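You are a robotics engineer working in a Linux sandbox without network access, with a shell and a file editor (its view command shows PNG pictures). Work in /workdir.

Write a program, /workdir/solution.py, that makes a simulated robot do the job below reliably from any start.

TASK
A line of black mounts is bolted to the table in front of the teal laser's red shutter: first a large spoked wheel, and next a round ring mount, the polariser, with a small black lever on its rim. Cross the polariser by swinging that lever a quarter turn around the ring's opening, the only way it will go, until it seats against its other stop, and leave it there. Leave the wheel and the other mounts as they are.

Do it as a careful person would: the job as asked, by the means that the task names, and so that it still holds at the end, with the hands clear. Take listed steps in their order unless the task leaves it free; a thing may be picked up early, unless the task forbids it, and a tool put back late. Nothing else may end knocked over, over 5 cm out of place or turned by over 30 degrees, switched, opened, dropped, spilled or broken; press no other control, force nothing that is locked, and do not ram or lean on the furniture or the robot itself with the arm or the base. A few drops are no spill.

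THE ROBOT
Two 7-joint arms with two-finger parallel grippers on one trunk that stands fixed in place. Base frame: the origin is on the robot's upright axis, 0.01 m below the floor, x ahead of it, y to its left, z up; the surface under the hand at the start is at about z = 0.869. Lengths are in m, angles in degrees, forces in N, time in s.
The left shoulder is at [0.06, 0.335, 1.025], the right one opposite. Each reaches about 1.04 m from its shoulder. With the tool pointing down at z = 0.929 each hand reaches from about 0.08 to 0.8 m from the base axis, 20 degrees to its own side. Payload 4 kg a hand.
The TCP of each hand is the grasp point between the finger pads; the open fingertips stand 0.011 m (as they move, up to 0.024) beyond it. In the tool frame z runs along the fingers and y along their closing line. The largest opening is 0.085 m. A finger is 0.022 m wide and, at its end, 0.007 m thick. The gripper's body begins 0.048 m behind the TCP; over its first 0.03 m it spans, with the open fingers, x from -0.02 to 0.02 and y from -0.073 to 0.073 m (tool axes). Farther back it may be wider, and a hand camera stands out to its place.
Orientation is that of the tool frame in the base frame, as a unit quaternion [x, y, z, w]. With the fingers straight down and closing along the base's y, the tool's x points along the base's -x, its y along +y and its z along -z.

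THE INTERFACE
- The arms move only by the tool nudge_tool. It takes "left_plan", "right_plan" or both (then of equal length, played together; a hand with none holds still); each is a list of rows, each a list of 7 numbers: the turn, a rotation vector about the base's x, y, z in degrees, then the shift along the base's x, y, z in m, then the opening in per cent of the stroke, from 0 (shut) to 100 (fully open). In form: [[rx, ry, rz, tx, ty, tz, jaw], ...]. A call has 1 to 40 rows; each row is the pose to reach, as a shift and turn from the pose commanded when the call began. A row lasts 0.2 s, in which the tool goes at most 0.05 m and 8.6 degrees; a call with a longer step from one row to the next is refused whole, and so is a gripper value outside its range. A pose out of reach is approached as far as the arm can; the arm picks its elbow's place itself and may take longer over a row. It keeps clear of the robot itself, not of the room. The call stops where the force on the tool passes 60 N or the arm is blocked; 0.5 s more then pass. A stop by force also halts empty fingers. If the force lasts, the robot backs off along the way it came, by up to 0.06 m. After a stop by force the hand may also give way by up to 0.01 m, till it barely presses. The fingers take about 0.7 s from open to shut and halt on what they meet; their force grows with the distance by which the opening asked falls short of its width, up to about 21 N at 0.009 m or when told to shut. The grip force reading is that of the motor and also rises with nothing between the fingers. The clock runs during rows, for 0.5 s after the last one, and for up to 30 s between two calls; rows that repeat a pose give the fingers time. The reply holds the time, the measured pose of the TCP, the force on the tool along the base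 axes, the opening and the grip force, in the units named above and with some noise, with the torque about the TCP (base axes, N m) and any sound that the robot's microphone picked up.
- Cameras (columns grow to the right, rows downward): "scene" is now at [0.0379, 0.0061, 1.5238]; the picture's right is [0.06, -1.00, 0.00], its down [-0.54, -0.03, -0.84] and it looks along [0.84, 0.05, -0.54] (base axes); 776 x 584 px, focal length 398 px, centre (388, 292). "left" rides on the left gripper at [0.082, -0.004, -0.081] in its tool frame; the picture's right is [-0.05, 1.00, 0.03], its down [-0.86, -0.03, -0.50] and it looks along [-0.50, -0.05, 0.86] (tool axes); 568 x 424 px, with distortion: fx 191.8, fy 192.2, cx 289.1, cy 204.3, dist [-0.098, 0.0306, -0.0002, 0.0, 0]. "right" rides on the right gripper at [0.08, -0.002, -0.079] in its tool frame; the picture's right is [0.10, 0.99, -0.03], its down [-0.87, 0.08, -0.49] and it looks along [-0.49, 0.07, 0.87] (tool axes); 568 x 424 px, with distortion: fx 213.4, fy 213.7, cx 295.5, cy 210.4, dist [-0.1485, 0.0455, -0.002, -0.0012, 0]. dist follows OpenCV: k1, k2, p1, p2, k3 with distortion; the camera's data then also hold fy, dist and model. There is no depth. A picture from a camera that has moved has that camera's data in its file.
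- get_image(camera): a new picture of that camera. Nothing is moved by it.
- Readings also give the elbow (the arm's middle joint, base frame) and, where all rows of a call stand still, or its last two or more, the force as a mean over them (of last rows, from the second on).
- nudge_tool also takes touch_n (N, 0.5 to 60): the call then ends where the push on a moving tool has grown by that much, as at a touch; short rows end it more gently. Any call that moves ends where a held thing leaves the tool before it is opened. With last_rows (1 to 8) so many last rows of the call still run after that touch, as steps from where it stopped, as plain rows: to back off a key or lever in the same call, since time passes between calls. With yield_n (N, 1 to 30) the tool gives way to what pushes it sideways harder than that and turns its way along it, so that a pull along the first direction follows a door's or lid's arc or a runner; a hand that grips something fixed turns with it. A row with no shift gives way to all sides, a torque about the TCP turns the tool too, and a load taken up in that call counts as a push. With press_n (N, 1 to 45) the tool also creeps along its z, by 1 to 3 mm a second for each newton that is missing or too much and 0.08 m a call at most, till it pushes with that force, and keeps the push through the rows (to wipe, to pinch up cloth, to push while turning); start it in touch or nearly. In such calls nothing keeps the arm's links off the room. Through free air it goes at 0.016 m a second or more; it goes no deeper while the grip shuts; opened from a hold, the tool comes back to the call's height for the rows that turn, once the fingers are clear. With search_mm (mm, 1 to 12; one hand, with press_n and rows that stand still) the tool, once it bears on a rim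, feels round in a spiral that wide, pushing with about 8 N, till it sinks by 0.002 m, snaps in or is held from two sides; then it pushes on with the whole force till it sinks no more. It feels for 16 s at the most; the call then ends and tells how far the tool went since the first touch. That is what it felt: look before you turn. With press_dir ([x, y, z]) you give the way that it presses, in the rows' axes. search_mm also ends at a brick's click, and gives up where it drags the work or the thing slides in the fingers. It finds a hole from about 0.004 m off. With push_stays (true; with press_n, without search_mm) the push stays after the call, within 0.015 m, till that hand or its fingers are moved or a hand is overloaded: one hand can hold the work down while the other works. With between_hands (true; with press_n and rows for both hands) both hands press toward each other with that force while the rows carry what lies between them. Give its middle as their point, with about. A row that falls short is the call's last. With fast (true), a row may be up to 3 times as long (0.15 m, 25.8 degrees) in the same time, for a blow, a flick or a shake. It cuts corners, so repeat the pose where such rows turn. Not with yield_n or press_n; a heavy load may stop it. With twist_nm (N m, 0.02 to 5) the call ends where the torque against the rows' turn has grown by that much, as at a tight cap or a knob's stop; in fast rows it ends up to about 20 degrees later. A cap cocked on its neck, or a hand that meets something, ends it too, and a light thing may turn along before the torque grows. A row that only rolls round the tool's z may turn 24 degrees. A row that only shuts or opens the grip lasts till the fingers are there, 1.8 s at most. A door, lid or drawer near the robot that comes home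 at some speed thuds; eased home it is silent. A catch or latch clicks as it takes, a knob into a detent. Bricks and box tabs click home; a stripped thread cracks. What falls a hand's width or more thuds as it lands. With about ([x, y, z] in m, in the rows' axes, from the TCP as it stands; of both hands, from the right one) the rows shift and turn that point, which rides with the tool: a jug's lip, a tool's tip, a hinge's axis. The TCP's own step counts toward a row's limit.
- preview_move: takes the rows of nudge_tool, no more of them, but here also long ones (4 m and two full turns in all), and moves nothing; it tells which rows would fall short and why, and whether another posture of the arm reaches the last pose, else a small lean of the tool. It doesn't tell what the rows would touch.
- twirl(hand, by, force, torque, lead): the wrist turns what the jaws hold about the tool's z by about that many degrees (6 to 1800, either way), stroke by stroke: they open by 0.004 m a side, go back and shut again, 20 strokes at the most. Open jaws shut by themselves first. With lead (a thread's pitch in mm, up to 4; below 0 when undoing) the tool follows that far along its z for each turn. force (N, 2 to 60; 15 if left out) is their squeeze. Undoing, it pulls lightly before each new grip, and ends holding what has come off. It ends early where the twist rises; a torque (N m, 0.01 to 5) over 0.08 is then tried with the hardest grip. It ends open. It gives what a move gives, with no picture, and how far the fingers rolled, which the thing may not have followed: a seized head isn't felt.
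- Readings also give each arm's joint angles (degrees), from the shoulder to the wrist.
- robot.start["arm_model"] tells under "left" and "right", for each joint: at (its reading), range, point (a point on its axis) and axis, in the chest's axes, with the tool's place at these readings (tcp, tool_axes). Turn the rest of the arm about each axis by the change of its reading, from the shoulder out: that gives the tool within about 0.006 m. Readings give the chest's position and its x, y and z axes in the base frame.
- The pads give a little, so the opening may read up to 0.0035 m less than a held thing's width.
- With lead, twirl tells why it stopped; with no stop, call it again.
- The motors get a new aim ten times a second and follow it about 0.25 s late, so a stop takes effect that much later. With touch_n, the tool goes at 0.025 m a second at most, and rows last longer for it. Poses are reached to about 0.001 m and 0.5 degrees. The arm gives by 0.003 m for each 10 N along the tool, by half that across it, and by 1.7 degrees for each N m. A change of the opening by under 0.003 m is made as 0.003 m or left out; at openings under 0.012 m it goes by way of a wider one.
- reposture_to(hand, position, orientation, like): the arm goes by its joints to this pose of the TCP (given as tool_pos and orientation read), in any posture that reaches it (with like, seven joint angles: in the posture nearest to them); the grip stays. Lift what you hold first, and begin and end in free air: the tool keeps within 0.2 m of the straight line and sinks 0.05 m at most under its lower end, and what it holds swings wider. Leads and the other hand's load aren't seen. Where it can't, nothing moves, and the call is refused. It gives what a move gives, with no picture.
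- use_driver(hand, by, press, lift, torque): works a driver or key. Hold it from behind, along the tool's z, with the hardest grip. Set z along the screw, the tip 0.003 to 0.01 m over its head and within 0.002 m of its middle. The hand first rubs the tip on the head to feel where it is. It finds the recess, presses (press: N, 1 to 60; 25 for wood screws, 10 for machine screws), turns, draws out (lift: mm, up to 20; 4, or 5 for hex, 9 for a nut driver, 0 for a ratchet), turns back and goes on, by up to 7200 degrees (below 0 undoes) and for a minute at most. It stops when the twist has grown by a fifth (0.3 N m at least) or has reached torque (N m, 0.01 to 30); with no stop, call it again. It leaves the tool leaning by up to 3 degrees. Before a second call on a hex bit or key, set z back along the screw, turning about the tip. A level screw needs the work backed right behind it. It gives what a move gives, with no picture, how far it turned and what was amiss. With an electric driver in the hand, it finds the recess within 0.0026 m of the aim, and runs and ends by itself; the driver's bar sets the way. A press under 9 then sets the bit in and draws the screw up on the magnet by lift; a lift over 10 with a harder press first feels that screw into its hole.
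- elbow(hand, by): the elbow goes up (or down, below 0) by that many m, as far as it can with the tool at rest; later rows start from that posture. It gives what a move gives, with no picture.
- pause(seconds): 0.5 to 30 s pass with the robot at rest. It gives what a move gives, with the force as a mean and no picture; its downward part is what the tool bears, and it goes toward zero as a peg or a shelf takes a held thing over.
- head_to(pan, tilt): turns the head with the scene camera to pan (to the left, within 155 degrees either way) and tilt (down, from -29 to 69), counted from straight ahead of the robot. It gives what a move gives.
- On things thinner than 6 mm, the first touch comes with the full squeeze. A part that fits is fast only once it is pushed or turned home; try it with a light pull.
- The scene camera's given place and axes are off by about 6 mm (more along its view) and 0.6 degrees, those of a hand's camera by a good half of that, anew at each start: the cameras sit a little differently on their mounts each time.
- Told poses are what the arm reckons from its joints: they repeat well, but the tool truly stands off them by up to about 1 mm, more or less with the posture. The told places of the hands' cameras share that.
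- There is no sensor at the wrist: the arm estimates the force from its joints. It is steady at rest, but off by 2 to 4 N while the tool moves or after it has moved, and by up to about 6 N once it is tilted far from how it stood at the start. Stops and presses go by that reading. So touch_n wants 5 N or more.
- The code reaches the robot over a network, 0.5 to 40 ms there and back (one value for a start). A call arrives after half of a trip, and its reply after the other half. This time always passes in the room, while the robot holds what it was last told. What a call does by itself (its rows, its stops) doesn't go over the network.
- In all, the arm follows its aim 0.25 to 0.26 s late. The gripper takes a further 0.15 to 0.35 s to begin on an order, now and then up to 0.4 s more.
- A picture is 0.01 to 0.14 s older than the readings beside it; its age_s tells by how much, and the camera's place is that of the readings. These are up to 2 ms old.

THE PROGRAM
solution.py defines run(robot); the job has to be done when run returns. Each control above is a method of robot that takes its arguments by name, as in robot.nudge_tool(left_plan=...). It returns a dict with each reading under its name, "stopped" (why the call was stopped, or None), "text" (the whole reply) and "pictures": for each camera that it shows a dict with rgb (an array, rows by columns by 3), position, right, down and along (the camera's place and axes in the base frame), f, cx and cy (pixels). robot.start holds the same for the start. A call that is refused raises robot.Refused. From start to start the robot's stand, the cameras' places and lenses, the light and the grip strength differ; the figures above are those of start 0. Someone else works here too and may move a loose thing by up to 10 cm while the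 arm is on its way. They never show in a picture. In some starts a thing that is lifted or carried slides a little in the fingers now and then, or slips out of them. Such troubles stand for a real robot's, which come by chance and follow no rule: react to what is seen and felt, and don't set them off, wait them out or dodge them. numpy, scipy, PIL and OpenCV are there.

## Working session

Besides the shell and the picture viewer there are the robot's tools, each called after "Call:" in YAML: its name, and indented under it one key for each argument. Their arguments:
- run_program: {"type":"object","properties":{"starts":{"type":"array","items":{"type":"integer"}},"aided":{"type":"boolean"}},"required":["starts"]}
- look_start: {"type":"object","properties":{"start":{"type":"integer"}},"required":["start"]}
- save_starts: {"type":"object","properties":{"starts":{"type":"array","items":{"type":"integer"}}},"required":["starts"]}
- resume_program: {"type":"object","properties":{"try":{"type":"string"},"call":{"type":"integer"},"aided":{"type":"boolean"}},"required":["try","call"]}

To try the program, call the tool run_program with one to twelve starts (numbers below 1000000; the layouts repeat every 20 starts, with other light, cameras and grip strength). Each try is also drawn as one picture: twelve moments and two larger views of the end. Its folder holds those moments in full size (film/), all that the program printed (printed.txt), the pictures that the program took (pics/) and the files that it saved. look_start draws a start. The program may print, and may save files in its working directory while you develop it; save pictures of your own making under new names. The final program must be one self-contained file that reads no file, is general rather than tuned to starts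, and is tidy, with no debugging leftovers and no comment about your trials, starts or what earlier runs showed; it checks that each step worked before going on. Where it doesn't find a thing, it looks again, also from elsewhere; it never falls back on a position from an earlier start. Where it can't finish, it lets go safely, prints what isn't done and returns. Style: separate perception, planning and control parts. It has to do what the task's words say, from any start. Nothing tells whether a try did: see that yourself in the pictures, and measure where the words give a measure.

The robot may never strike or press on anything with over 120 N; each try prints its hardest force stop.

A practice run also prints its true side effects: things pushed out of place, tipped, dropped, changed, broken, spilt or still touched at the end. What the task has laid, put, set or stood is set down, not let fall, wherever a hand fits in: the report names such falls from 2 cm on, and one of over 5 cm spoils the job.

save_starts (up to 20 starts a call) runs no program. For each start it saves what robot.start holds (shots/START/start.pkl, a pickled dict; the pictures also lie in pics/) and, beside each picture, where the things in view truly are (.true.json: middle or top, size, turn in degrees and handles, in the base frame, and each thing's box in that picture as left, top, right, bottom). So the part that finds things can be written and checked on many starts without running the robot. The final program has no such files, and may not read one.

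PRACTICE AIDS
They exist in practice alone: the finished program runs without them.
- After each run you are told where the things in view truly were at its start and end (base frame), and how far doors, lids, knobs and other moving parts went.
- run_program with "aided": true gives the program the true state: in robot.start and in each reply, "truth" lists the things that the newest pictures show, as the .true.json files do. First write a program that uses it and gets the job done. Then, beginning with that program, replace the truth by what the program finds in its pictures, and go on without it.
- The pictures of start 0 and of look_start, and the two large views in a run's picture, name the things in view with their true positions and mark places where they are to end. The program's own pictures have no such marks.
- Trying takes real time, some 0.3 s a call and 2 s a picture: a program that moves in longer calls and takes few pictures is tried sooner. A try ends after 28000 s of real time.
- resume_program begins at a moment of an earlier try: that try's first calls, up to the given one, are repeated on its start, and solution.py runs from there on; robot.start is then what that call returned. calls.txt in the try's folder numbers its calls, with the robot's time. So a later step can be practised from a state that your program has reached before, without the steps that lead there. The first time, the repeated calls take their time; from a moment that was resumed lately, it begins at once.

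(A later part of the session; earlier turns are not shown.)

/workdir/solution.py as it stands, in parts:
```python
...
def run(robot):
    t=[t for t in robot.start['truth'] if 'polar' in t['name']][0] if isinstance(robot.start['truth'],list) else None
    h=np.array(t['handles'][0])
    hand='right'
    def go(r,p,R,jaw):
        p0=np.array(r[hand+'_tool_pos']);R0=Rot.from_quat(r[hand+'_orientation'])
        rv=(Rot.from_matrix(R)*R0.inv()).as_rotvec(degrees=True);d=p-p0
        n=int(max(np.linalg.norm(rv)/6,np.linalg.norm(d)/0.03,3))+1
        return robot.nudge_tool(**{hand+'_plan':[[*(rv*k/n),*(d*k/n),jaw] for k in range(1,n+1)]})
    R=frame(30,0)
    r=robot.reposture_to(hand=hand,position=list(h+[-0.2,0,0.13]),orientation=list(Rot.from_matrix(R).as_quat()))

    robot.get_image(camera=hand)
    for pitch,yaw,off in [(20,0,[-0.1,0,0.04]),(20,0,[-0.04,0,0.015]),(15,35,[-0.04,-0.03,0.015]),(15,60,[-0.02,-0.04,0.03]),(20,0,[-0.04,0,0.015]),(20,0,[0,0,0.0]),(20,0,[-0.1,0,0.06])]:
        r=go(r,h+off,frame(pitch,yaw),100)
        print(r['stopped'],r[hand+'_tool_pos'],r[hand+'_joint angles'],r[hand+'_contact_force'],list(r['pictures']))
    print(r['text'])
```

Call:
run_program:
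  starts: [0]
  aided: true

```text
start 0: the program ran to its end; ended at 21 s after 9 calls; force stops 0; side effects: none; picture: runs/003_start0/film.png
truly, at the start (base frame, m): polariser lever middle [0.88, -0.051, 0.973], turned to 0.0 degrees (shut 0.0, open 90.0); long steel post middle [0.616, 0.123, 0.919], turned -81.0 degrees; short steel post middle [0.663, 0.154, 0.907], turned -124.0 degrees; laser safety glasses middle [0.66, 0.31, 0.892], turned -59.0 degrees; blue glass filter middle [0.62, 0.005, 0.898], turned -144.0 degrees; red glass filter middle [0.647, 0.025, 0.898], turned -144.0 degrees; grey glass filter middle [0.674, 0.044, 0.898], turned -144.0 degrees; filter rack middle [0.652, 0.028, 0.881], turned -144.0 degrees; beam viewing card middle [0.543, -0.163, 0.869], turned -35.0 degrees
truly, at the end (base frame, m): polariser lever middle [0.88, -0.051, 0.973], turned to 0.0 degrees (shut 0.0, open 90.0); post holder thumbscrew middle [0.713, -0.124, 0.916], turned to 0.0 degrees (shut 0.0, open 360.0); filter wheel middle [0.882, 0.121, 0.991], turned to 0.0 degrees (shut 0.0, open 270.0); grey glass filter middle [0.674, 0.044, 0.898], turned -144.0 degrees; red glass filter middle [0.647, 0.025, 0.898], turned -144.0 degrees; blue glass filter middle [0.62, 0.005, 0.898], turned -144.0 degrees; filter rack middle [0.652, 0.028, 0.881], turned -144.0 degrees; long steel post middle [0.616, 0.123, 0.919], turned -81.0 degrees; short steel post middle [0.663, 0.154, 0.907], turned -124.0 degrees; hex key middle [0.666, -0.271, 0.871], turned 5.0 degrees; laser safety glasses middle [0.66, 0.31, 0.892], turned -59.0 degrees; lint-free wipe middle [1.033, -0.02, 0.869], its own corners [[0.934, 0.018, 0.869], [0.934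, 0.018, 0.87], [1.125, 0.033, 0.87], [1.125, 0.033, 0.869]], 52% lying open; beam shutter middle [0.903, 0.246, 0.983], turned to -0.0 degrees (shut 0.0, open 70.0); beam viewing card middle [0.543, -0.163, 0.869], turned -35.0 degrees; flip beam block middle [0.949, -0.32, 0.946], turned to 90.0 degrees (shut 0.0, open 90.0); laser power knob middle [0.83, 0.333, 0.921], turned to 135.0 degrees (shut 0.0, open 270.0)
truly, parts that move: polariser lever turns from 0 (shut) to 90 (open) degrees: 0 at the start, 0 to 0 on the way, 0 at the end; post holder thumbscrew turns from 0 (shut) to 360 (open) degrees: 0 at the start, 0 to 0 on the way, 0 at the end; filter wheel turns from 0 (shut) to 270 (open) degrees: 0 at the start, 0 to 0 on the way, 0 at the end; beam shutter turns from 0 (shut) to 70 (open) degrees: -0 at the start, -0 to -0 on the way, -0 at the end; flip beam block turns from 0 (shut) to 90 (open) degrees: 90 at the start, 90 to 90 on the way, 90 at the end; laser power knob turns from 0 (shut) to 270 (open) degrees: 135 at the start, 135 to 135 on the way, 135 at the end
None [0.7794, -0.0503, 1.0607] [-124.9, -44.4, -137.4, 87.9, -55.6, -10.0, 21.2] [-0.9, 2.3, 0.1] []
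None [0.8404, -0.0503, 1.0365] [-131.2, -52.0, -137.6, 77.0, -55.8, -5.7, 18.7] [-2.3, 3.2, -0.2] []
None [0.8405, -0.0811, 1.0352] [-171.3, -45.6, -174.8, 84.4, 54.2, -37.7, -43.0] [-2.3, -0.7, -0.1] []
None [0.8598, -0.0922, 1.0518] [-175.2, -59.8, -156.3, 52.1, 78.8, -71.2, -75.4] [-3.3, -0.2, 0.0] []
None [0.8398, -0.0502, 1.0363] [-126.8, -55.6, -127.2, 76.9, 25.0, -3.0, -68.7] [-2.3, 1.1, 0.3] []
None [0.8797, -0.0509, 1.0203] [-132.8, -58.9, -131.7, 68.7, 25.3, -0.6, -67.8] [-2.0, 0.8, 0.2] []
None [0.7803, -0.0514, 1.0815] [-118.5, -47.9, -122.8, 86.2, 24.5, -2.5, -65.5] [-0.8, 2.1, 0.9] []
time: 20.6
left_tool_pos: [0.4274, 0.1702, 1.1312]
left_orientation: [0.0, 1.0, 0.0, 0.0]
left_contact_force: [1.4, 0.3, -0.6]
left_ft_torque: [-0.07, 0.21, 0.01]
left_gripper_width: 0.0851
left_finger_force: 0.1
left_joint angles: [0.5, 14.2, -30.9, 76.6, 7.2, 91.2, 149.5]
left_elbow: [0.16, 0.3352, 1.434]
right_tool_pos: [0.7803, -0.0514, 1.0815]
right_orientation: [0.819, 0.001, 0.574, 0.0]
right_contact_force: [-0.8, 2.1, 0.9]
right_ft_torque: [-0.13, 0.09, -0.27]
right_gripper_width: 0.0851
right_finger_force: 0.1
right_joint angles: [-118.5, -47.9, -122.8, 86.2, 24.5, -2.5, -65.5]
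right_elbow: [0.1969, -0.0451, 1.303]
right joints allow a turn about the tool's z of: [220.0, -360.0]
chest position: [-0.0001, 0.0001, 1.0249]
chest axes: [[1.0, 0.0, -0.0001], [0.0, 1.0, 0.0], [0.0001, 0.0, 1.0]]
head pan, tilt: [3.7, 32.9]
```

```bash
cd /workdir; sed -i "s/        r=go(r,h+off,frame(pitch,yaw),100)/        r=go(r,h+off,frame(pitch,yaw),100); robot.get_image(camera=hand)/; /print(r\['text'\])/d" solution.py; ls runs/003_start0 runs/003_start0/*/
```

```text
runs/003_start0:
calls.txt
film
film.png
pics
printed.txt
solution.py

runs/003_start0/film/:
00_0s.png
01_0s.png
02_8s.png
03_8s.png
04_8s.png
05_14s.png
06_14s.png
07_19s.png
08_19s.png
09_19s.png
10_21s.png
11_21s.png

runs/003_start0/pics/:
000_left.json
000_left.png
000_right.json
000_right.png
000_scene.json
000_scene.png
003_right.json
003_right.png
```

Call:
run_program:
  starts: [0]
  aided: true

```text
start 0: the program ran to its end; ended at 21 s after 16 calls; force stops 0; side effects: none; picture: runs/004_start0/film.png
truly, at the start (base frame, m): polariser lever middle [0.88, -0.051, 0.973], turned to 0.0 degrees (shut 0.0, open 90.0); long steel post middle [0.616, 0.123, 0.919], turned -81.0 degrees; short steel post middle [0.663, 0.154, 0.907], turned -124.0 degrees; laser safety glasses middle [0.66, 0.31, 0.892], turned -59.0 degrees; blue glass filter middle [0.62, 0.005, 0.898], turned -144.0 degrees; red glass filter middle [0.647, 0.025, 0.898], turned -144.0 degrees; grey glass filter middle [0.674, 0.044, 0.898], turned -144.0 degrees; filter rack middle [0.652, 0.028, 0.881], turned -144.0 degrees; beam viewing card middle [0.543, -0.163, 0.869], turned -35.0 degrees
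truly, at the end (base frame, m): polariser lever middle [0.88, -0.051, 0.973], turned to 0.0 degrees (shut 0.0, open 90.0); post holder thumbscrew middle [0.713, -0.124, 0.916], turned to 0.0 degrees (shut 0.0, open 360.0); filter wheel middle [0.882, 0.121, 0.991], turned to 0.0 degrees (shut 0.0, open 270.0); grey glass filter middle [0.674, 0.044, 0.898], turned -144.0 degrees; red glass filter middle [0.647, 0.025, 0.898], turned -144.0 degrees; blue glass filter middle [0.62, 0.005, 0.898], turned -144.0 degrees; filter rack middle [0.652, 0.028, 0.881], turned -144.0 degrees; long steel post middle [0.616, 0.123, 0.919], turned -81.0 degrees; short steel post middle [0.663, 0.154, 0.907], turned -124.0 degrees; hex key middle [0.666, -0.271, 0.871], turned 5.0 degrees; laser safety glasses middle [0.66, 0.31, 0.892], turned -59.0 degrees; lint-free wipe middle [1.033, -0.02, 0.869], its own corners [[0.934, 0.018, 0.869], [0.934, 0.018, 0.87], [1.125, 0.033, 0.87], [1.125, 0.033, 0.869]], 52% lying open; beam shutter middle [0.903, 0.246, 0.983], turned to -0.0 degrees (shut 0.0, open 70.0); beam viewing card middle [0.543, -0.163, 0.869], turned -35.0 degrees; flip beam block middle [0.949, -0.32, 0.946], turned to 90.0 degrees (shut 0.0, open 90.0); laser power knob middle [0.83, 0.333, 0.921], turned to 135.0 degrees (shut 0.0, open 270.0)
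truly, parts that move: polariser lever turns from 0 (shut) to 90 (open) degrees: 0 at the start, 0 to 0 on the way, 0 at the end; post holder thumbscrew turns from 0 (shut) to 360 (open) degrees: 0 at the start, 0 to 0 on the way, 0 at the end; filter wheel turns from 0 (shut) to 270 (open) degrees: 0 at the start, 0 to 0 on the way, 0 at the end; beam shutter turns from 0 (shut) to 70 (open) degrees: -0 at the start, -0 to -0 on the way, -0 at the end; flip beam block turns from 0 (shut) to 90 (open) degrees: 90 at the start, 90 to 90 on the way, 90 at the end; laser power knob turns from 0 (shut) to 270 (open) degrees: 135 at the start, 135 to 135 on the way, 135 at the end
None [0.7795, -0.0497, 1.0617] [-125.2, -44.2, -137.8, 87.8, -55.7, -10.1, 21.5] [-0.8, 2.1, 0.7] []
None [0.8404, -0.0513, 1.0354] [-131.0, -52.2, -137.4, 77.1, -56.2, -5.9, 19.1] [-2.4, 3.8, -0.1] []
None [0.8404, -0.0813, 1.0358] [-171.3, -45.5, -174.7, 84.4, 54.4, -37.6, -43.3] [-2.3, -0.3, -0.3] []
None [0.8594, -0.0903, 1.0516] [-175.2, -59.8, -156.7, 52.3, 78.7, -71.1, -74.8] [-2.8, -0.3, -0.1] []
None [0.8398, -0.0517, 1.0357] [-126.6, -55.8, -126.7, 77.1, 24.8, -3.4, -69.3] [-1.9, 0.8, 0.6] []
None [0.8802, -0.0513, 1.0205] [-133.2, -58.6, -132.6, 68.1, 25.8, 0.5, -67.7] [-2.2, 0.7, 0.7] []
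None [0.7801, -0.051, 1.0812] [-118.5, -47.9, -122.8, 86.3, 24.7, -2.8, -65.8] [-1.8, 1.5, 1.4] []
```

View /workdir/runs/003_start0/film.png

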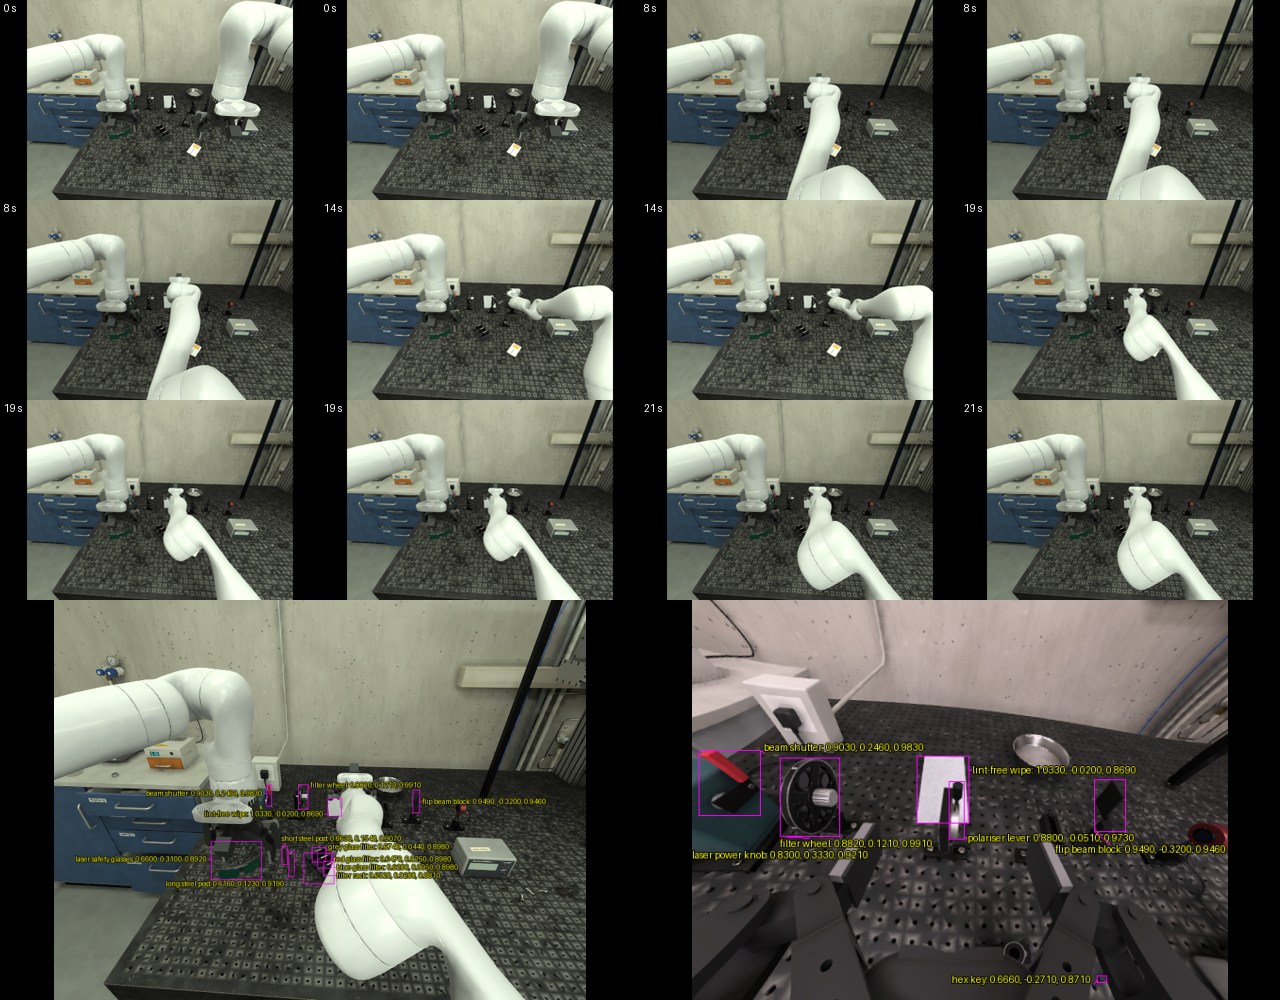

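```bash
cd /workdir; ls runs/004_start0/pics; cat > mont.py <<'E'
import sys
from PIL import Image
def mont(files,out,cols=3,crop=None,scale=1):
    ims=[Image.open(f).convert('RGB') if isinstance(f,str) else Image.fromarray(f) for f in files]
    if crop: ims=[i.crop(crop) for i in ims]
    ims=[i.resize((int(i.width*scale),int(i.height*scale)),Image.LANCZOS) for i in ims]
    w=max(i.width for i in ims);h=max(i.height for i in ims)
    M=Image.new('RGB',(w*cols,h*((len(ims)+cols-1)//cols)))
    for k,i in enumerate(ims): M.paste(i,(w*(k%cols),h*(k//cols)))
    M.save(out)
E
python3 -c "
from mont import *;import glob,numpy as np
f=sorted(glob.glob('runs/004_start0/pics/*right.png'))[1:]
f=[f[i] for i in (0,1,2,3,4,6)]
f=[(255*(np.array(Image.open(x).convert('RGB'))/255)**0.6).astype('uint8') for x in f]
mont(f,'pics/a.png',3,(200,90,400,330),3)"
```

```text
000_left.json
000_left.png
000_right.json
000_right.png
000_scene.json
000_scene.png
003_right.json
003_right.png
005_right.json
005_right.png
007_right.json
007_right.png
010_right.json
010_right.png
012_right.json
012_right.png
014_right.json
014_right.png
017_right.json
017_right.png
019_right.json
019_right.png
```

View /workdir/pics/a.png

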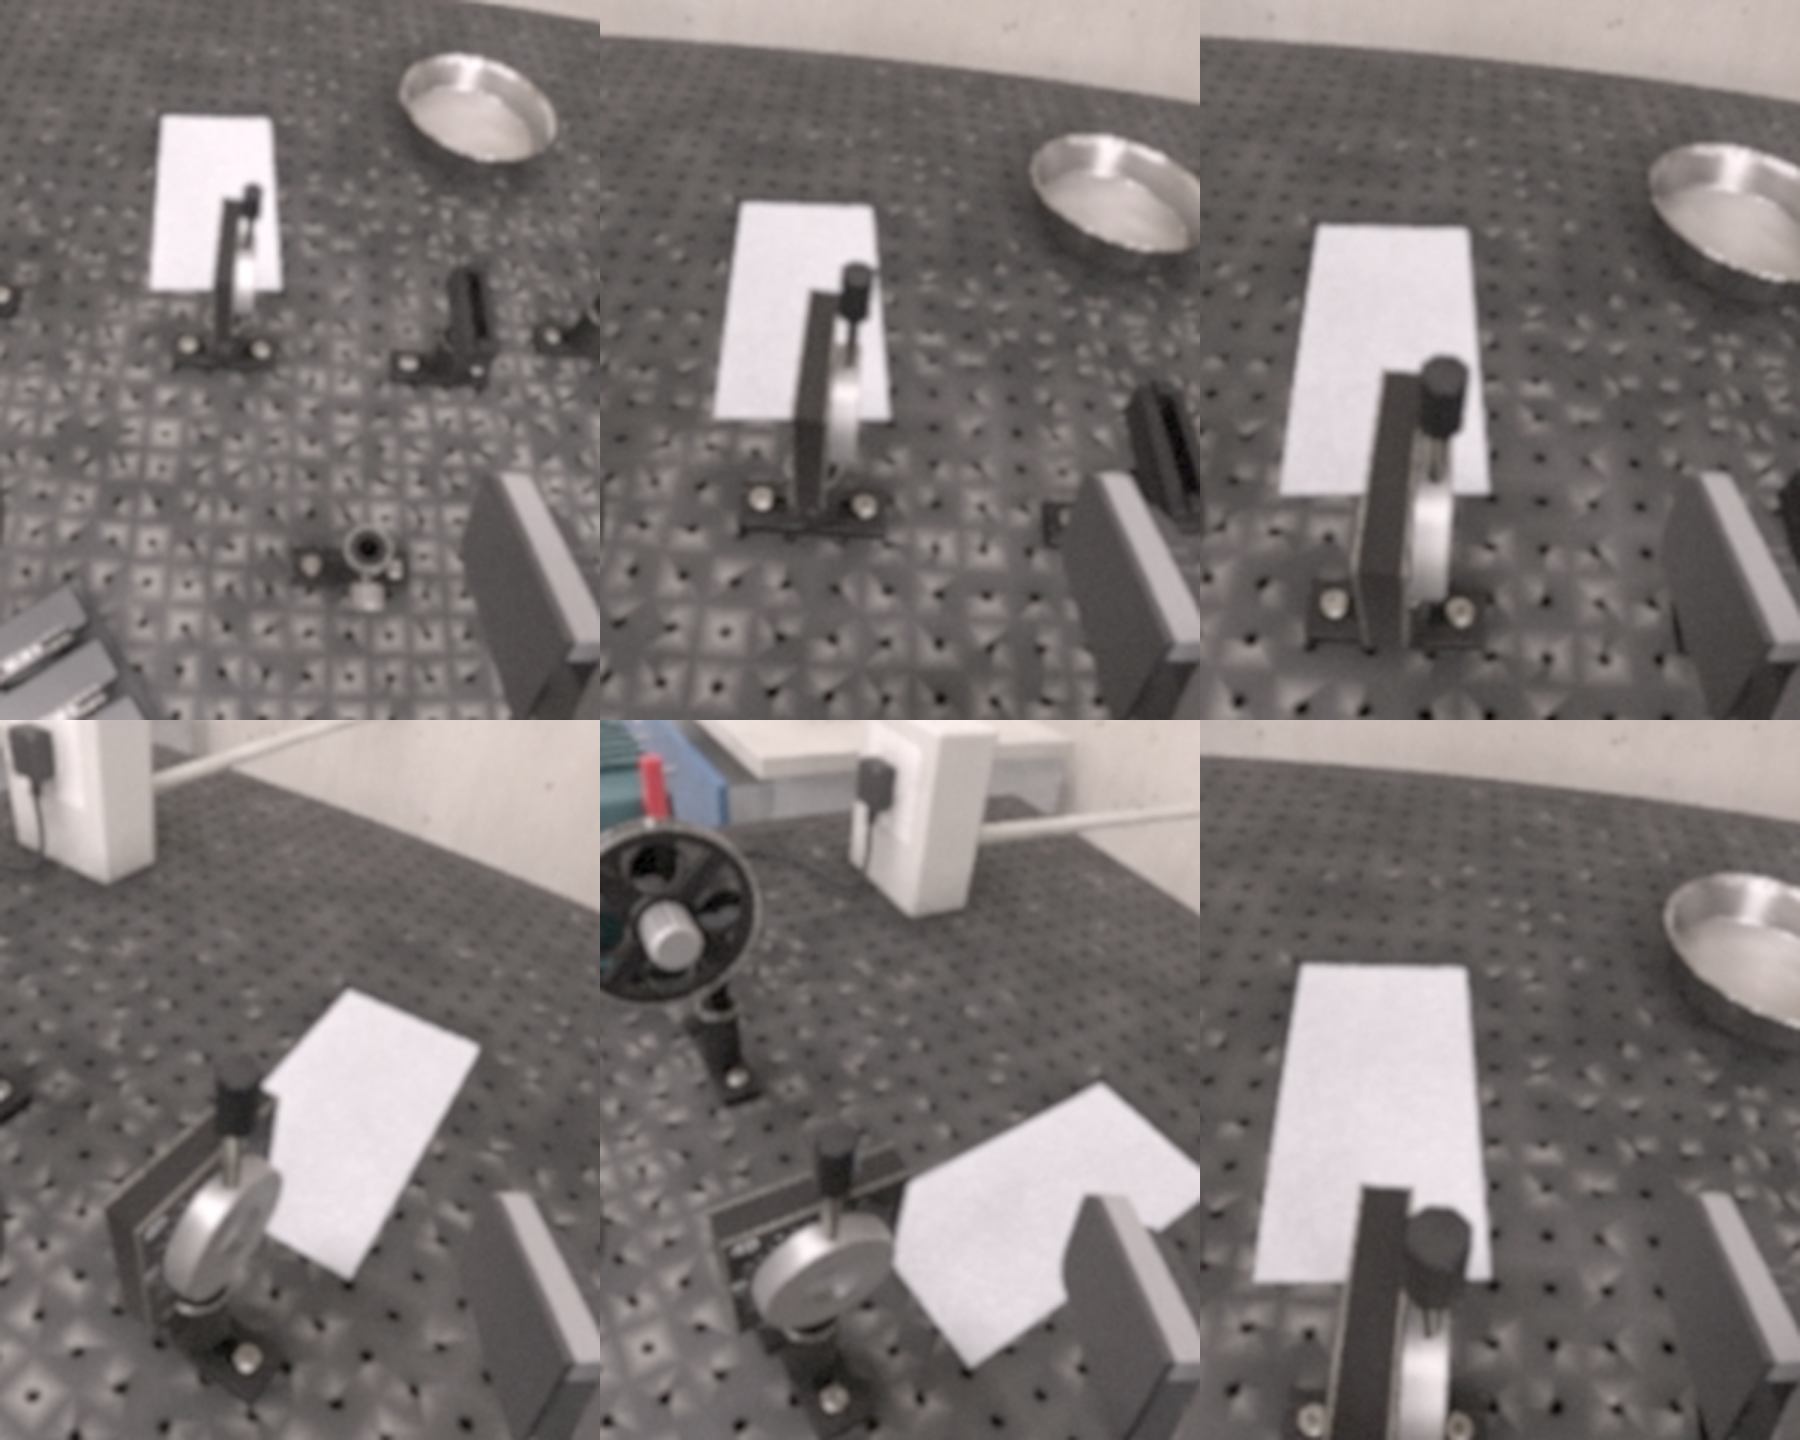

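```bash
cd /workdir; cat > dev.py <<'E'
import json,glob,numpy as np,cv2
from PIL import Image
from mont import mont
def load(f):
    c=json.load(open(f.replace('.png','.json')))
    for k in('position','right','down','along'): c[k]=np.array(c[k])
    c['rgb']=np.array(Image.open(f).convert('RGB'));return c
def proj(c,P):
    P=np.asarray(P,float)-c['position']
    z=P@c['along'];x=P@c['right']/z;y=P@c['down']/z
    if 'dist' in c:
        k1,k2,p1,p2,k3=c['dist'];r=x*x+y*y;g=1+k1*r+k2*r*r+k3*r**3
        x,y=x*g+2*p1*x*y+p2*(r+2*x*x),y*g+p1*(r+2*y*y)+2*p2*x*y
    return np.stack([c['cx']+c['f']*x,c['cy']+c.get('fy',c['f'])*y],-1)
def zoom(c,ctr,half=60,s=7,lines=(),grid=False,gam=0.55):
    u,v=np.round(proj(c,ctr)).astype(int);u0,v0=u-half,v-half
    im=np.array(Image.fromarray(c['rgb']).crop((u0,v0,u+half,v+half)))
    im=(255*(im/255)**gam).astype('uint8');im=cv2.resize(im,None,fx=s,fy=s,interpolation=cv2.INTER_CUBIC)
    for L in lines:
        p=(proj(c,L)-[u0,v0]+0.5)*s-0.5
        cv2.polylines(im,[np.round(p*16).astype(np.int32)],False,(0,255,0),1,cv2.LINE_AA,4)
    if grid:
        for a in range((u0//10+1)*10,u+half,10):
            cv2.putText(im,str(a),(int((a-u0+.5)*s)-12,10),0,0.35,(255,255,0))
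            for b in range((v0//10+1)*10,v+half,10):
                cv2.circle(im,(int((a-u0+.5)*s),int((b-v0+.5)*s)),1,(255,255,0),-1)
                cv2.putText(im,str(b),(0,int((b-v0+.5)*s)+3),0,0.35,(255,255,0))
    return im
E
cat > t3.py <<'E'
from dev import *
f=sorted(glob.glob('runs/004_start0/pics/*right.png'))[1:]
P=np.array([0.881,-0.04,0.964])
t=np.linspace(0,2*np.pi,40)
L=[]
a=0.032
for y in(-.005,.005): L.append([[a,y,a],[-a,y,a],[-a,y,-a],[a,y,-a],[a,y,a]])
for y in(-.007,-.015): L.append(np.c_[.024*np.cos(t),y+0*t,.024*np.sin(t)])
for z in(.048,.066): L.append(np.c_[.005*np.cos(t),-.011+.005*np.sin(t),z+0*t])
for y in(-.025,.025): L.append(np.c_[.005*np.cos(t),y+.005*np.sin(t),-.08+0*t])
L=[np.array(l)+P for l in L]
mont([zoom(load(f[i]),P+[0,0,0.0],75,4,L) for i in (1,2,3,4,6,7)],'pics/a.png',3)
E
python3 t3.py
```

```text
(no output)
```

View /workdir/pics/a.png

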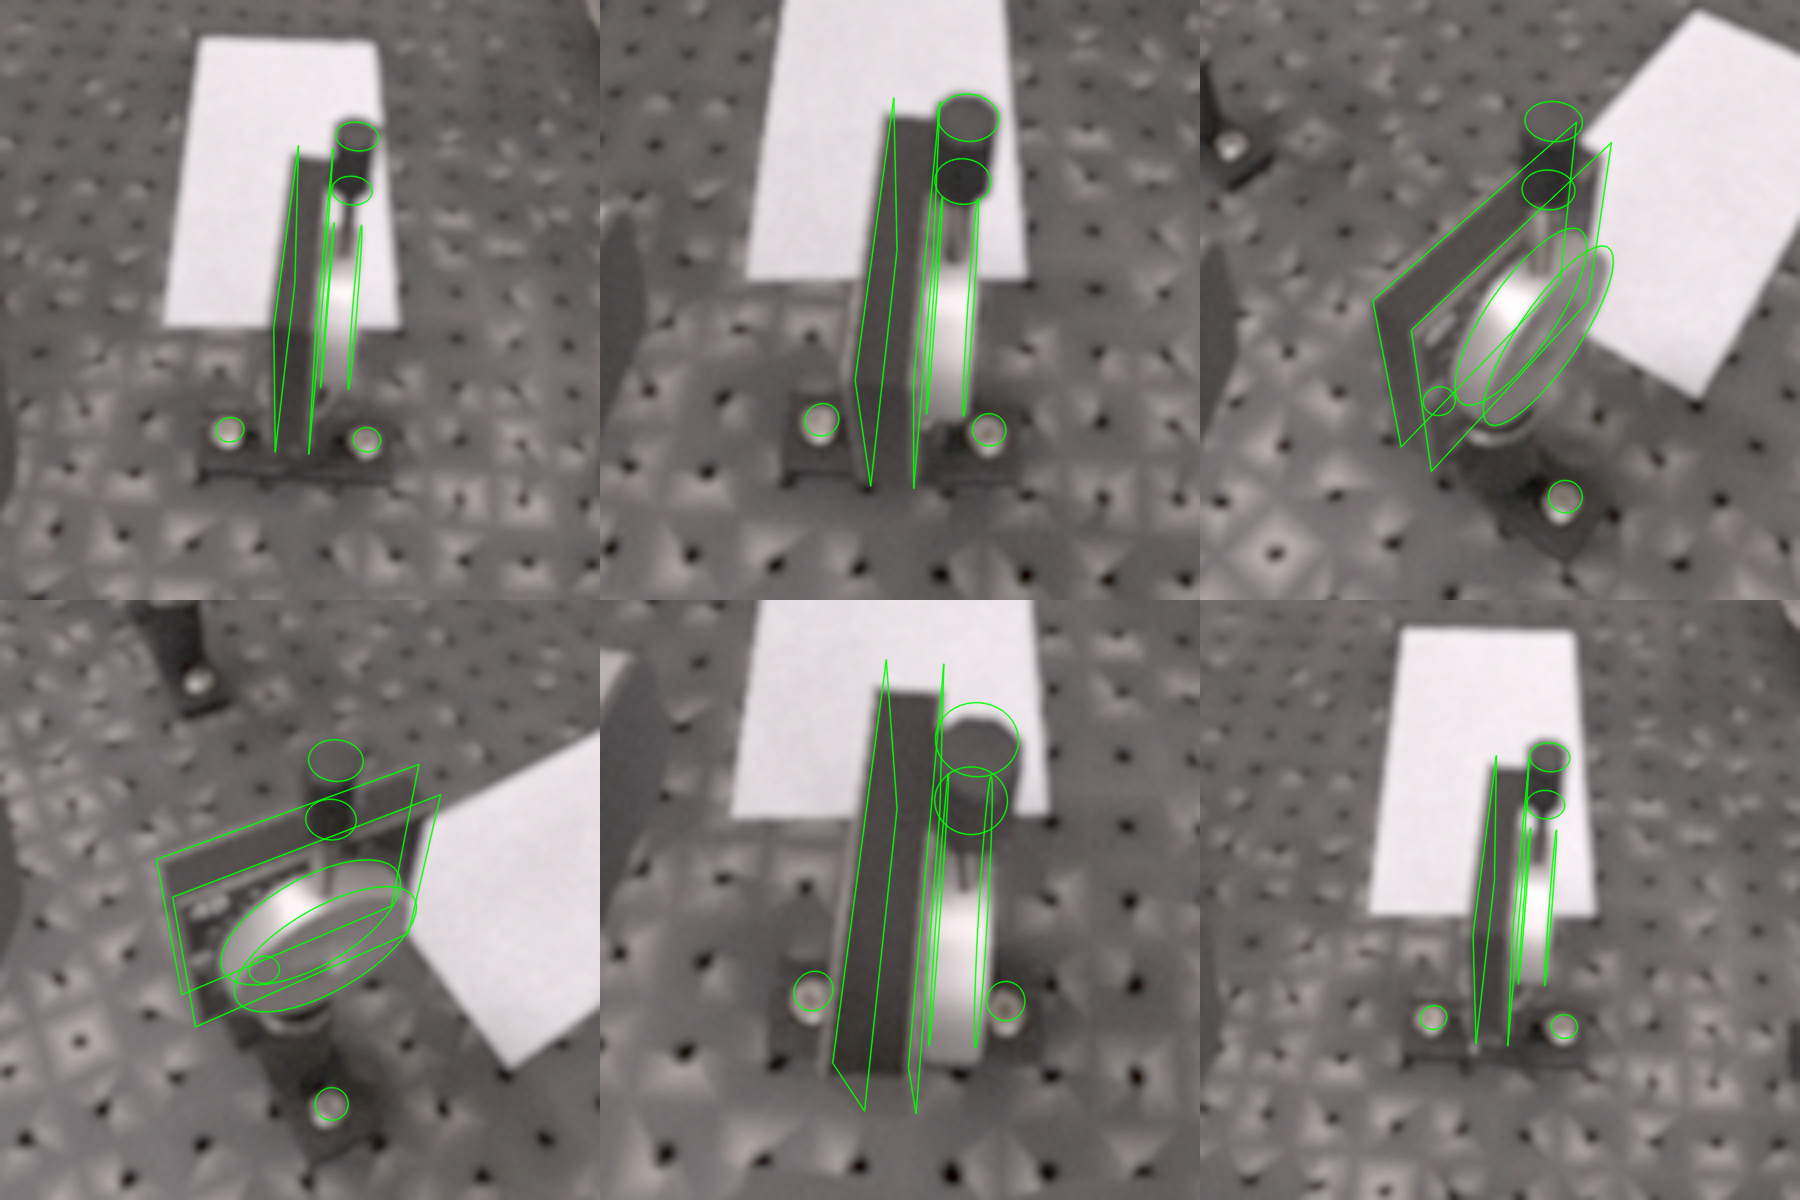

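```bash
cd /workdir; cat > solution.py <<'E'
import numpy as np, pickle
from scipy.spatial.transform import Rotation as Rot
def frame(pitch,yaw):
    p,y=np.radians([pitch,yaw])
    z=np.array([np.cos(p)*np.cos(y),np.cos(p)*np.sin(y),-np.sin(p)])
    ya=np.array([np.sin(y),-np.cos(y),0])
    return np.c_[np.cross(ya,z),ya,z]
def lever(r):
    return ([t for t in r['truth'] if 'polar' in t['name']]+[{'now':None}])[0]
def run(robot):
    t=lever(robot.start)
    h=np.array(t['handles'][0]);piv=np.array(t['pivot']);L=h[2]-piv[2]
    yaw=np.degrees(np.arctan2(t['axis'][0],-t['axis'][1]))
    hand='right' if h[1]<0 else 'left'
    other='left' if hand=='right' else 'right'
    st={'r':robot.start}
    def path(ps,jaw,**k):
        r=st['r']
        p0=np.array(r[hand+'_tool_pos']);R0=Rot.from_quat(r[hand+'_orientation'])
        if 'p' in st: p0,R0=st['p'],st['R']
        rows=[[*(Rot.from_matrix(R)*R0.inv()).as_rotvec(degrees=True),*(p-p0),jaw] for p,R in ps]
        r=st['r']=robot.nudge_tool(**{hand+'_plan':rows},**k)
        st['p'],st['R']=ps[-1][0],Rot.from_matrix(ps[-1][1])
        print(r['time'],r['stopped'],np.round((np.array(r[hand+'_tool_pos'])-st['p'])*1000,1),np.round(r[hand+'_joint angles']).astype(int),r[hand+'_contact_force'],r[hand+'_ft_torque'],r[hand+'_gripper_width'],r[hand+'_finger_force'],[l for l in r['text'].split('\n') if 'sound' in l or 'hear' in l])
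        if r['stopped']: del st['p']
    def go(p,R,jaw,v=0.03,**k):
        r=st['r']
        p0=np.array(r[hand+'_tool_pos']);R0=Rot.from_quat(r[hand+'_orientation'])
        if 'p' in st: p0,R0=st['p'],st['R']
        rv=(Rot.from_matrix(R)*R0.inv()).as_rotvec();d=p-p0
        n=int(max(np.linalg.norm(rv)/0.12,np.linalg.norm(d)/v))+1
        path([(p0+d*i/n,(Rot.from_rotvec(rv*i/n)*R0).as_matrix()) for i in range(1,n+1)],jaw,**k)
    s=1 if other=='left' else -1
    st['r']=robot.nudge_tool(**{other+'_plan':[[0,0,0,0,s*0.04*k,0,100] for k in range(1,6)]})
    sg=-np.sign(robot.start['arm_model'][hand]['axis'][6][2]*robot.start[hand+'_joint angles'][6])
    p0=np.array(robot.start[hand+'_tool_pos']);p1=h+[-0.2,0,0.13]
    path([(p0+(p1-p0)*u,frame(90-60*u,-sg*180*(1-u))) for u in np.linspace(0,1,30)[1:]],100)
    print(st['r'][hand+'_elbow'])
    f=np.array([np.cos(np.radians(yaw)),np.sin(np.radians(yaw)),0]);c=h-[0,0,L]
    def pose(th,pitch):
        R=frame(pitch,yaw);k=c+L*(np.cos(np.radians(th))*np.array([0,0,1])-np.sin(np.radians(th))*f)
        return k-R@[-0.004,0,0.016],R
    p,R=pose(0,22)
    go(p-0.05*R[:,2],R,45)
    go(p,R,45,0.01)
    go(p,R,0)
    print(lever(robot.get_image(camera=hand))['now'])
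    for a in range(0,100,10):
        path([pose(th,22) for th in np.linspace(a,a+10,5)[1:]],0)
        print(a+10,lever(robot.get_image(camera=hand))['now'])
    p,R=pose(100,22)
    go(p,R,45)
    print(lever(robot.get_image(camera=hand))['now'])
    go(p-0.04*R[:,2],R,45,0.01)
    go(p-0.04*R[:,2]+[0,0,0.06],R,100)
    print(lever(robot.get_image(camera=hand))['now'])
E
```

```text
(no output)
```

Call:
run_program:
  starts: [0,5]
  aided: true

```text
start 0: the program ran to its end; ended at 31 s after 31 calls; force stops 0; side effects: none; picture: runs/005_start0/film.png
truly, at the start (base frame, m): polariser lever middle [0.88, -0.051, 0.973], turned to 0.0 degrees (shut 0.0, open 90.0); long steel post middle [0.616, 0.123, 0.919], turned -81.0 degrees; short steel post middle [0.663, 0.154, 0.907], turned -124.0 degrees; laser safety glasses middle [0.66, 0.31, 0.892], turned -59.0 degrees; blue glass filter middle [0.62, 0.005, 0.898], turned -144.0 degrees; red glass filter middle [0.647, 0.025, 0.898], turned -144.0 degrees; grey glass filter middle [0.674, 0.044, 0.898], turned -144.0 degrees; filter rack middle [0.652, 0.028, 0.881], turned -144.0 degrees; beam viewing card middle [0.543, -0.163, 0.869], turned -35.0 degrees
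truly, at the end (base frame, m): polariser lever middle [0.88, -0.051, 0.973], turned to 0.4 degrees (shut 0.0, open 90.0); post holder thumbscrew middle [0.713, -0.124, 0.916], turned to 0.0 degrees (shut 0.0, open 360.0); grey glass filter middle [0.674, 0.044, 0.898], turned -144.0 degrees; red glass filter middle [0.647, 0.025, 0.898], turned -144.0 degrees; filter wheel middle [0.882, 0.121, 0.991], turned to 0.0 degrees (shut 0.0, open 270.0); filter rack middle [0.652, 0.028, 0.881], turned -144.0 degrees; blue glass filter middle [0.62, 0.005, 0.898], turned -144.0 degrees; long steel post middle [0.616, 0.123, 0.919], turned -81.0 degrees; short steel post middle [0.663, 0.154, 0.907], turned -124.0 degrees; hex key middle [0.666, -0.271, 0.871], turned 5.0 degrees; beam viewing card middle [0.543, -0.163, 0.869], turned -35.0 degrees; lint-free wipe middle [1.033, -0.02, 0.869], its own corners [[0.934, 0.018, 0.869], [0.934, 0.018, 0.87], [1.125, 0.033, 0.87], [1.125, 0.033, 0.869]], 52% lying open; laser safety glasses middle [0.66, 0.31, 0.892], turned -59.0 degrees; beam shutter middle [0.903, 0.246, 0.983], turned to -0.0 degrees (shut 0.0, open 70.0); flip beam block middle [0.949, -0.32, 0.946], turned to 90.0 degrees (shut 0.0, open 90.0); laser power knob middle [0.83, 0.333, 0.921], turned to 135.0 degrees (shut 0.0, open 270.0)
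truly, parts that move: polariser lever turns from 0 (shut) to 90 (open) degrees: 0 at the start, 0 to 0.4 on the way, 0.4 at the end; post holder thumbscrew turns from 0 (shut) to 360 (open) degrees: 0 at the start, 0 to 0 on the way, 0 at the end; filter wheel turns from 0 (shut) to 270 (open) degrees: 0 at the start, 0 to 0 on the way, 0 at the end; beam shutter turns from 0 (shut) to 70 (open) degrees: -0 at the start, -0 to -0 on the way, -0 at the end; flip beam block turns from 0 (shut) to 90 (open) degrees: 90 at the start, 90 to 90 on the way, 90 at the end; laser power knob turns from 0 (shut) to 270 (open) degrees: 135 at the start, 135 to 135 on the way, 135 at the end
8.6 None [-0.4  0.9  0.1] [ 81  34  72  90 -17  20 -18] [-0.2, 1.6, 0.4] [0.0, 0.09, -0.19] 0.0851 0.2 []
[0.1059, -0.0908, 1.3681]
10.3 None [ 0.2  0.2 -0.2] [ 58  52  54  81 -24   1 -19] [-3.0, 1.0, 0.9] [0.01, 0.0, -0.14] 0.0383 0.0 []
12.0 None [ 0.1  0.2 -0.2] [ 52  56  51  72 -24   3 -19] [-1.6, 1.4, -0.6] [-0.13, -0.14, -0.26] 0.0383 0.1 []
13.4 None [ 0.4  0.3 -0.2] [ 52  56  51  72 -24   3 -19] [-1.3, 1.6, -0.6] [-0.07, -0.1, -0.13] 0.0112 20.9 []
0.0
14.7 None [ 8.7 -0.1  0.6] [ 52  56  51  73 -24   1 -20] [19.9, 5.0, -0.3] [-0.16, -0.42, -0.17] 0.0112 20.4 []
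10 0.0
16.1 None [6.1 0.2 3.5] [ 54  55  51  75 -24   1 -19] [8.4, 1.5, 1.8] [0.0, -0.24, -0.16] 0.0101 20.1 []
20 0.4
16.6 stopped in row 1 (right hand): the held thing left the tool; the commanded pose is now the measured one [ 7.5 -0.5  3.8] [ 54  55  51  77 -24   0 -19] [-1.7, 1.0, 0.0] [-0.03, -0.12, -0.22] 0.0 17.0 []
30 0.4
18.0 None [-0.4  0.1 -0.6] [ 56  54  52  81 -24  -2 -20] [-1.8, 1.2, 0.2] [-0.01, -0.12, -0.29] 0.0 17.3 []
40 0.4
19.4 None [-0.2  0.6 -0. ] [ 57  55  52  82 -24  -3 -20] [-1.5, 1.2, 0.4] [0.07, -0.05, -0.28] 0.0 16.9 []
50 0.4
20.7 None [-0.5  0.3 -0.4] [ 58  55  51  84 -25  -5 -20] [-1.3, 2.0, 1.6] [-0.12, 0.14, -0.27] 0.0 17.2 []
60 0.4
22.1 None [-0.3  0.2  0.1] [ 58  55  51  85 -25  -6 -20] [-0.5, 1.7, 0.8] [-0.08, 0.12, -0.24] 0.0 17.4 []
70 0.4
23.5 None [-0.  -0.4 -0.4] [ 58  56  50  86 -25  -8 -20] [-0.7, 1.7, 0.6] [-0.11, 0.04, -0.22] 0.0 16.9 []
80 0.4
24.9 None [ 0.1  0.5 -0.2] [ 58  57  50  86 -26  -9 -21] [-0.3, 0.2, 0.7] [0.06, 0.15, 0.02] 0.0 17.7 []
90 0.4
26.2 None [ 0.3 -0.1 -0.5] [ 58  58  50  86 -26 -10 -21] [-0.3, 0.2, 0.8] [0.05, 0.2, -0.01] 0.0 16.7 []
100 0.4
27.6 None [ 0.3 -0.1 -0.5] [ 58  58  50  86 -26 -10 -21] [-0.4, 0.2, 0.7] [0.04, 0.19, 0.0] 0.038 0.0 []
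0.4
29.0 None [-0.1 -0.2  0.4] [ 63  54  52  93 -26 -11 -20] [0.5, 1.8, -0.3] [-0.13, 0.0, -0.19] 0.038 0.0 []
30.6 None [-0.3 -0.4  0.3] [ 64  49  56  91 -25  -4 -18] [-1.6, 1.5, -1.2] [0.01, -0.23, -0.25] 0.0851 0.1 []
0.4

start 5: the program ran to its end; ended at 33 s after 31 calls; force stops 0; side effects: none; picture: runs/005_start5/film.png
truly, at the start (base frame, m): polariser lever middle [0.986, 0.005, 0.953], turned to 0.0 degrees (shut 0.0, open 90.0)
truly, at the end (base frame, m): polariser lever middle [0.977, 0.005, 0.944], turned to 90.0 degrees (shut 0.0, open 90.0); post holder thumbscrew middle [0.817, -0.063, 0.897], turned to 0.0 degrees (shut 0.0, open 360.0); filter wheel middle [0.994, 0.175, 0.971], turned to 0.0 degrees (shut 0.0, open 270.0); red glass filter middle [0.742, 0.1, 0.879], turned -54.0 degrees; short steel post middle [0.786, 0.157, 0.887], turned -106.0 degrees; filter rack middle [0.739, 0.104, 0.862], turned -54.0 degrees; grey glass filter middle [0.723, 0.127, 0.879], turned -54.0 degrees; beam viewing card middle [0.733, -0.153, 0.85], turned -143.0 degrees; long steel post middle [0.752, 0.225, 0.899], turned -35.0 degrees; hex key middle [0.81, -0.223, 0.852], turned 21.0 degrees; lint-free wipe middle [1.14, 0.03, 0.85], its own corners [[1.043, 0.072, 0.849], [1.043, 0.071, 0.85], [1.233, 0.08, 0.85], [1.233, 0.08, 0.849]], 52% lying open; beam shutter middle [1.019, 0.3, 0.963], turned to -0.0 degrees (shut 0.0, open 70.0); flip beam block middle [1.046, -0.266, 0.926], turned to 90.0 degrees (shut 0.0, open 90.0); laser safety glasses middle [0.769, 0.362, 0.873], turned -32.0 degrees; laser power knob middle [0.949, 0.389, 0.902], turned to 135.0 degrees (shut 0.0, open 270.0); screw dish middle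 [1.224, -0.185, 0.869], turned -41.0 degrees
truly, parts that move: polariser lever turns from 0 (shut) to 90 (open) degrees: 0 at the start, 0 to 90 on the way, 90 at the end; post holder thumbscrew turns from 0 (shut) to 360 (open) degrees: 0 at the start, 0 to 0 on the way, 0 at the end; filter wheel turns from 0 (shut) to 270 (open) degrees: 0 at the start, 0 to 0 on the way, 0 at the end; beam shutter turns from 0 (shut) to 70 (open) degrees: -0 at the start, -0 to -0 on the way, -0 at the end; flip beam block turns from 0 (shut) to 90 (open) degrees: 90 at the start, 90 to 90 on the way, 90 at the end; laser power knob turns from 0 (shut) to 270 (open) degrees: 135 at the start, 135 to 135 on the way, 135 at the end
9.3 None [ 0.2 -0.3  0.7] [ 61  45  56  67 -15  27 -25] [-0.3, -1.5, -0.1] [0.48, -0.18, 0.38] 0.0851 0.0 []
[0.212, 0.0699, 1.3191]
11.2 None [-0.3 -0.2 -0.3] [ 45  64  49  51 -19  13 -26] [-1.2, -0.9, -1.2] [0.34, -0.33, 0.31] 0.0381 0.0 []
12.9 None [ 0.3 -0.1 -0. ] [ 38  72  51  33 -20  21 -30] [-0.3, -2.6, -0.8] [0.49, -0.33, 0.42] 0.0381 0.2 []
14.3 None [0.2 0.4 0.2] [ 38  72  51  33 -20  21 -30] [0.1, -1.5, -0.4] [0.62, -0.33, 0.5] 0.0112 28.2 []
0.0
15.6 None [1.6 0.4 0.4] [ 40  70  51  38 -20  18 -30] [5.4, -1.3, -0.2] [0.6, -0.34, 0.38] 0.0112 28.2 []
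10 8.9
17.0 None [1.5 0.5 0.3] [ 41  69  50  42 -20  16 -29] [5.1, -1.6, -0.2] [0.58, -0.27, 0.53] 0.0112 27.9 []
20 20.0
18.4 None [2.1 0.2 0.5] [ 43  68  50  46 -20  13 -28] [4.3, -1.3, 0.2] [0.35, -0.33, 0.55] 0.0112 28.3 []
30 30.5
19.8 None [2.5 0.3 0.7] [ 44  68  50  49 -19  11 -28] [4.8, -0.6, 0.3] [0.34, -0.44, 0.44] 0.0112 28.8 []
40 41.8
21.2 None [ 2.6  0.5 -0. ] [ 45  67  50  52 -19   9 -28] [6.5, -1.8, -0.4] [0.42, -0.24, 0.56] 0.0112 28.8 []
50 54.6
22.5 None [3.8 0.2 1. ] [ 46  68  50  54 -20   8 -29] [8.4, -2.3, -0.5] [0.45, -0.42, 0.55] 0.0112 28.8 []
60 64.7
23.9 None [4.7 0.3 2. ] [ 46  68  50  55 -20   6 -29] [11.4, -2.6, -0.7] [0.31, -0.46, 0.51] 0.0112 28.4 []
70 75.1
25.3 None [5.6 0.6 4.2] [ 47  68  50  56 -20   5 -29] [12.1, -3.3, 1.4] [0.37, -0.55, 0.52] 0.0108 28.8 []
80 84.4
26.7 None [6.1 0.6 9.4] [ 47  69  50  57 -20   4 -29] [12.7, -2.9, 5.5] [0.36, -0.37, 0.47] 0.0108 28.6 []
90 90.0
28.1 None [ 5.   0.6 19.1] [ 47  69  51  57 -20   3 -30] [7.5, -0.5, 13.8] [0.36, -0.38, 0.44] 0.0108 28.9 []
100 90.0
29.7 None [ 5.   0.6 19. ] [ 47  69  51  57 -20   3 -30] [0.4, -1.7, -0.9] [0.34, -0.11, 0.52] 0.0385 0.0 []
90.0
31.1 None [-0.7  0.1  0.1] [ 52  65  49  68 -20  -1 -28] [0.1, -1.5, -0.3] [0.47, -0.1, 0.33] 0.0385 0.1 []
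32.9 None [ 0.3  0.4 -0.1] [ 51  60  49  65 -18   5 -26] [0.2, -1.0, -0.4] [0.25, -0.29, 0.32] 0.0847 0.1 []
90.0
```

```bash
cd /workdir; python3 - <<'E'
s=open('solution.py').read()
s=s.replace("hand='right' if h[1]<0 else 'left'","hand='right'")
s=s[:s.index("    def pose(th,pitch):")]+'''    psi=55
    def pose(th):
        d=frame(12+18*min(th,90)/90,psi+yaw)[:,2]
        r=np.cos(np.radians(th))*np.array([0,0,1])-np.sin(np.radians(th))*f
        x=r-(r@d)*d;x/=np.linalg.norm(x);R=np.c_[x,np.cross(d,x),d]
        return c+(L+0.001)*r-0.012*d,R
    while np.linalg.norm(pose(0)[0]-0.3095*pose(0)[1][:,2]-[0.06,-0.33,1.025])>0.722: psi-=1
    print('psi',psi)
    p,R=pose(0)
    go(p-0.05*R[:,2]+[0,0,0.03],R,45)
    go(p-0.03*R[:,2],R,45)
    go(p,R,45,0.01)
    print(st['r'][hand+'_elbow'])
    go(p,R,0)
    print(lever(robot.get_image(camera=hand))['now'])
    A=[0,4,8,12,20,35,50,65,80,90,97]
    for a,b in zip(A,A[1:]):
        path([pose(th) for th in np.linspace(a,b,5)[1:]],0)
        print(b,lever(robot.get_image(camera=hand))['now'])
    p,R=pose(97)
    go(p,R,45)
    print(st['r'][hand+'_elbow'])
    go(p-0.04*R[:,2],R,45,0.01)
    go(p-0.04*R[:,2]+[0,0,0.06],R,100)
    print(lever(robot.get_image(camera=hand))['now'])
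'''
open('solution.py','w').write(s)
E
```

```text
(no output)
```

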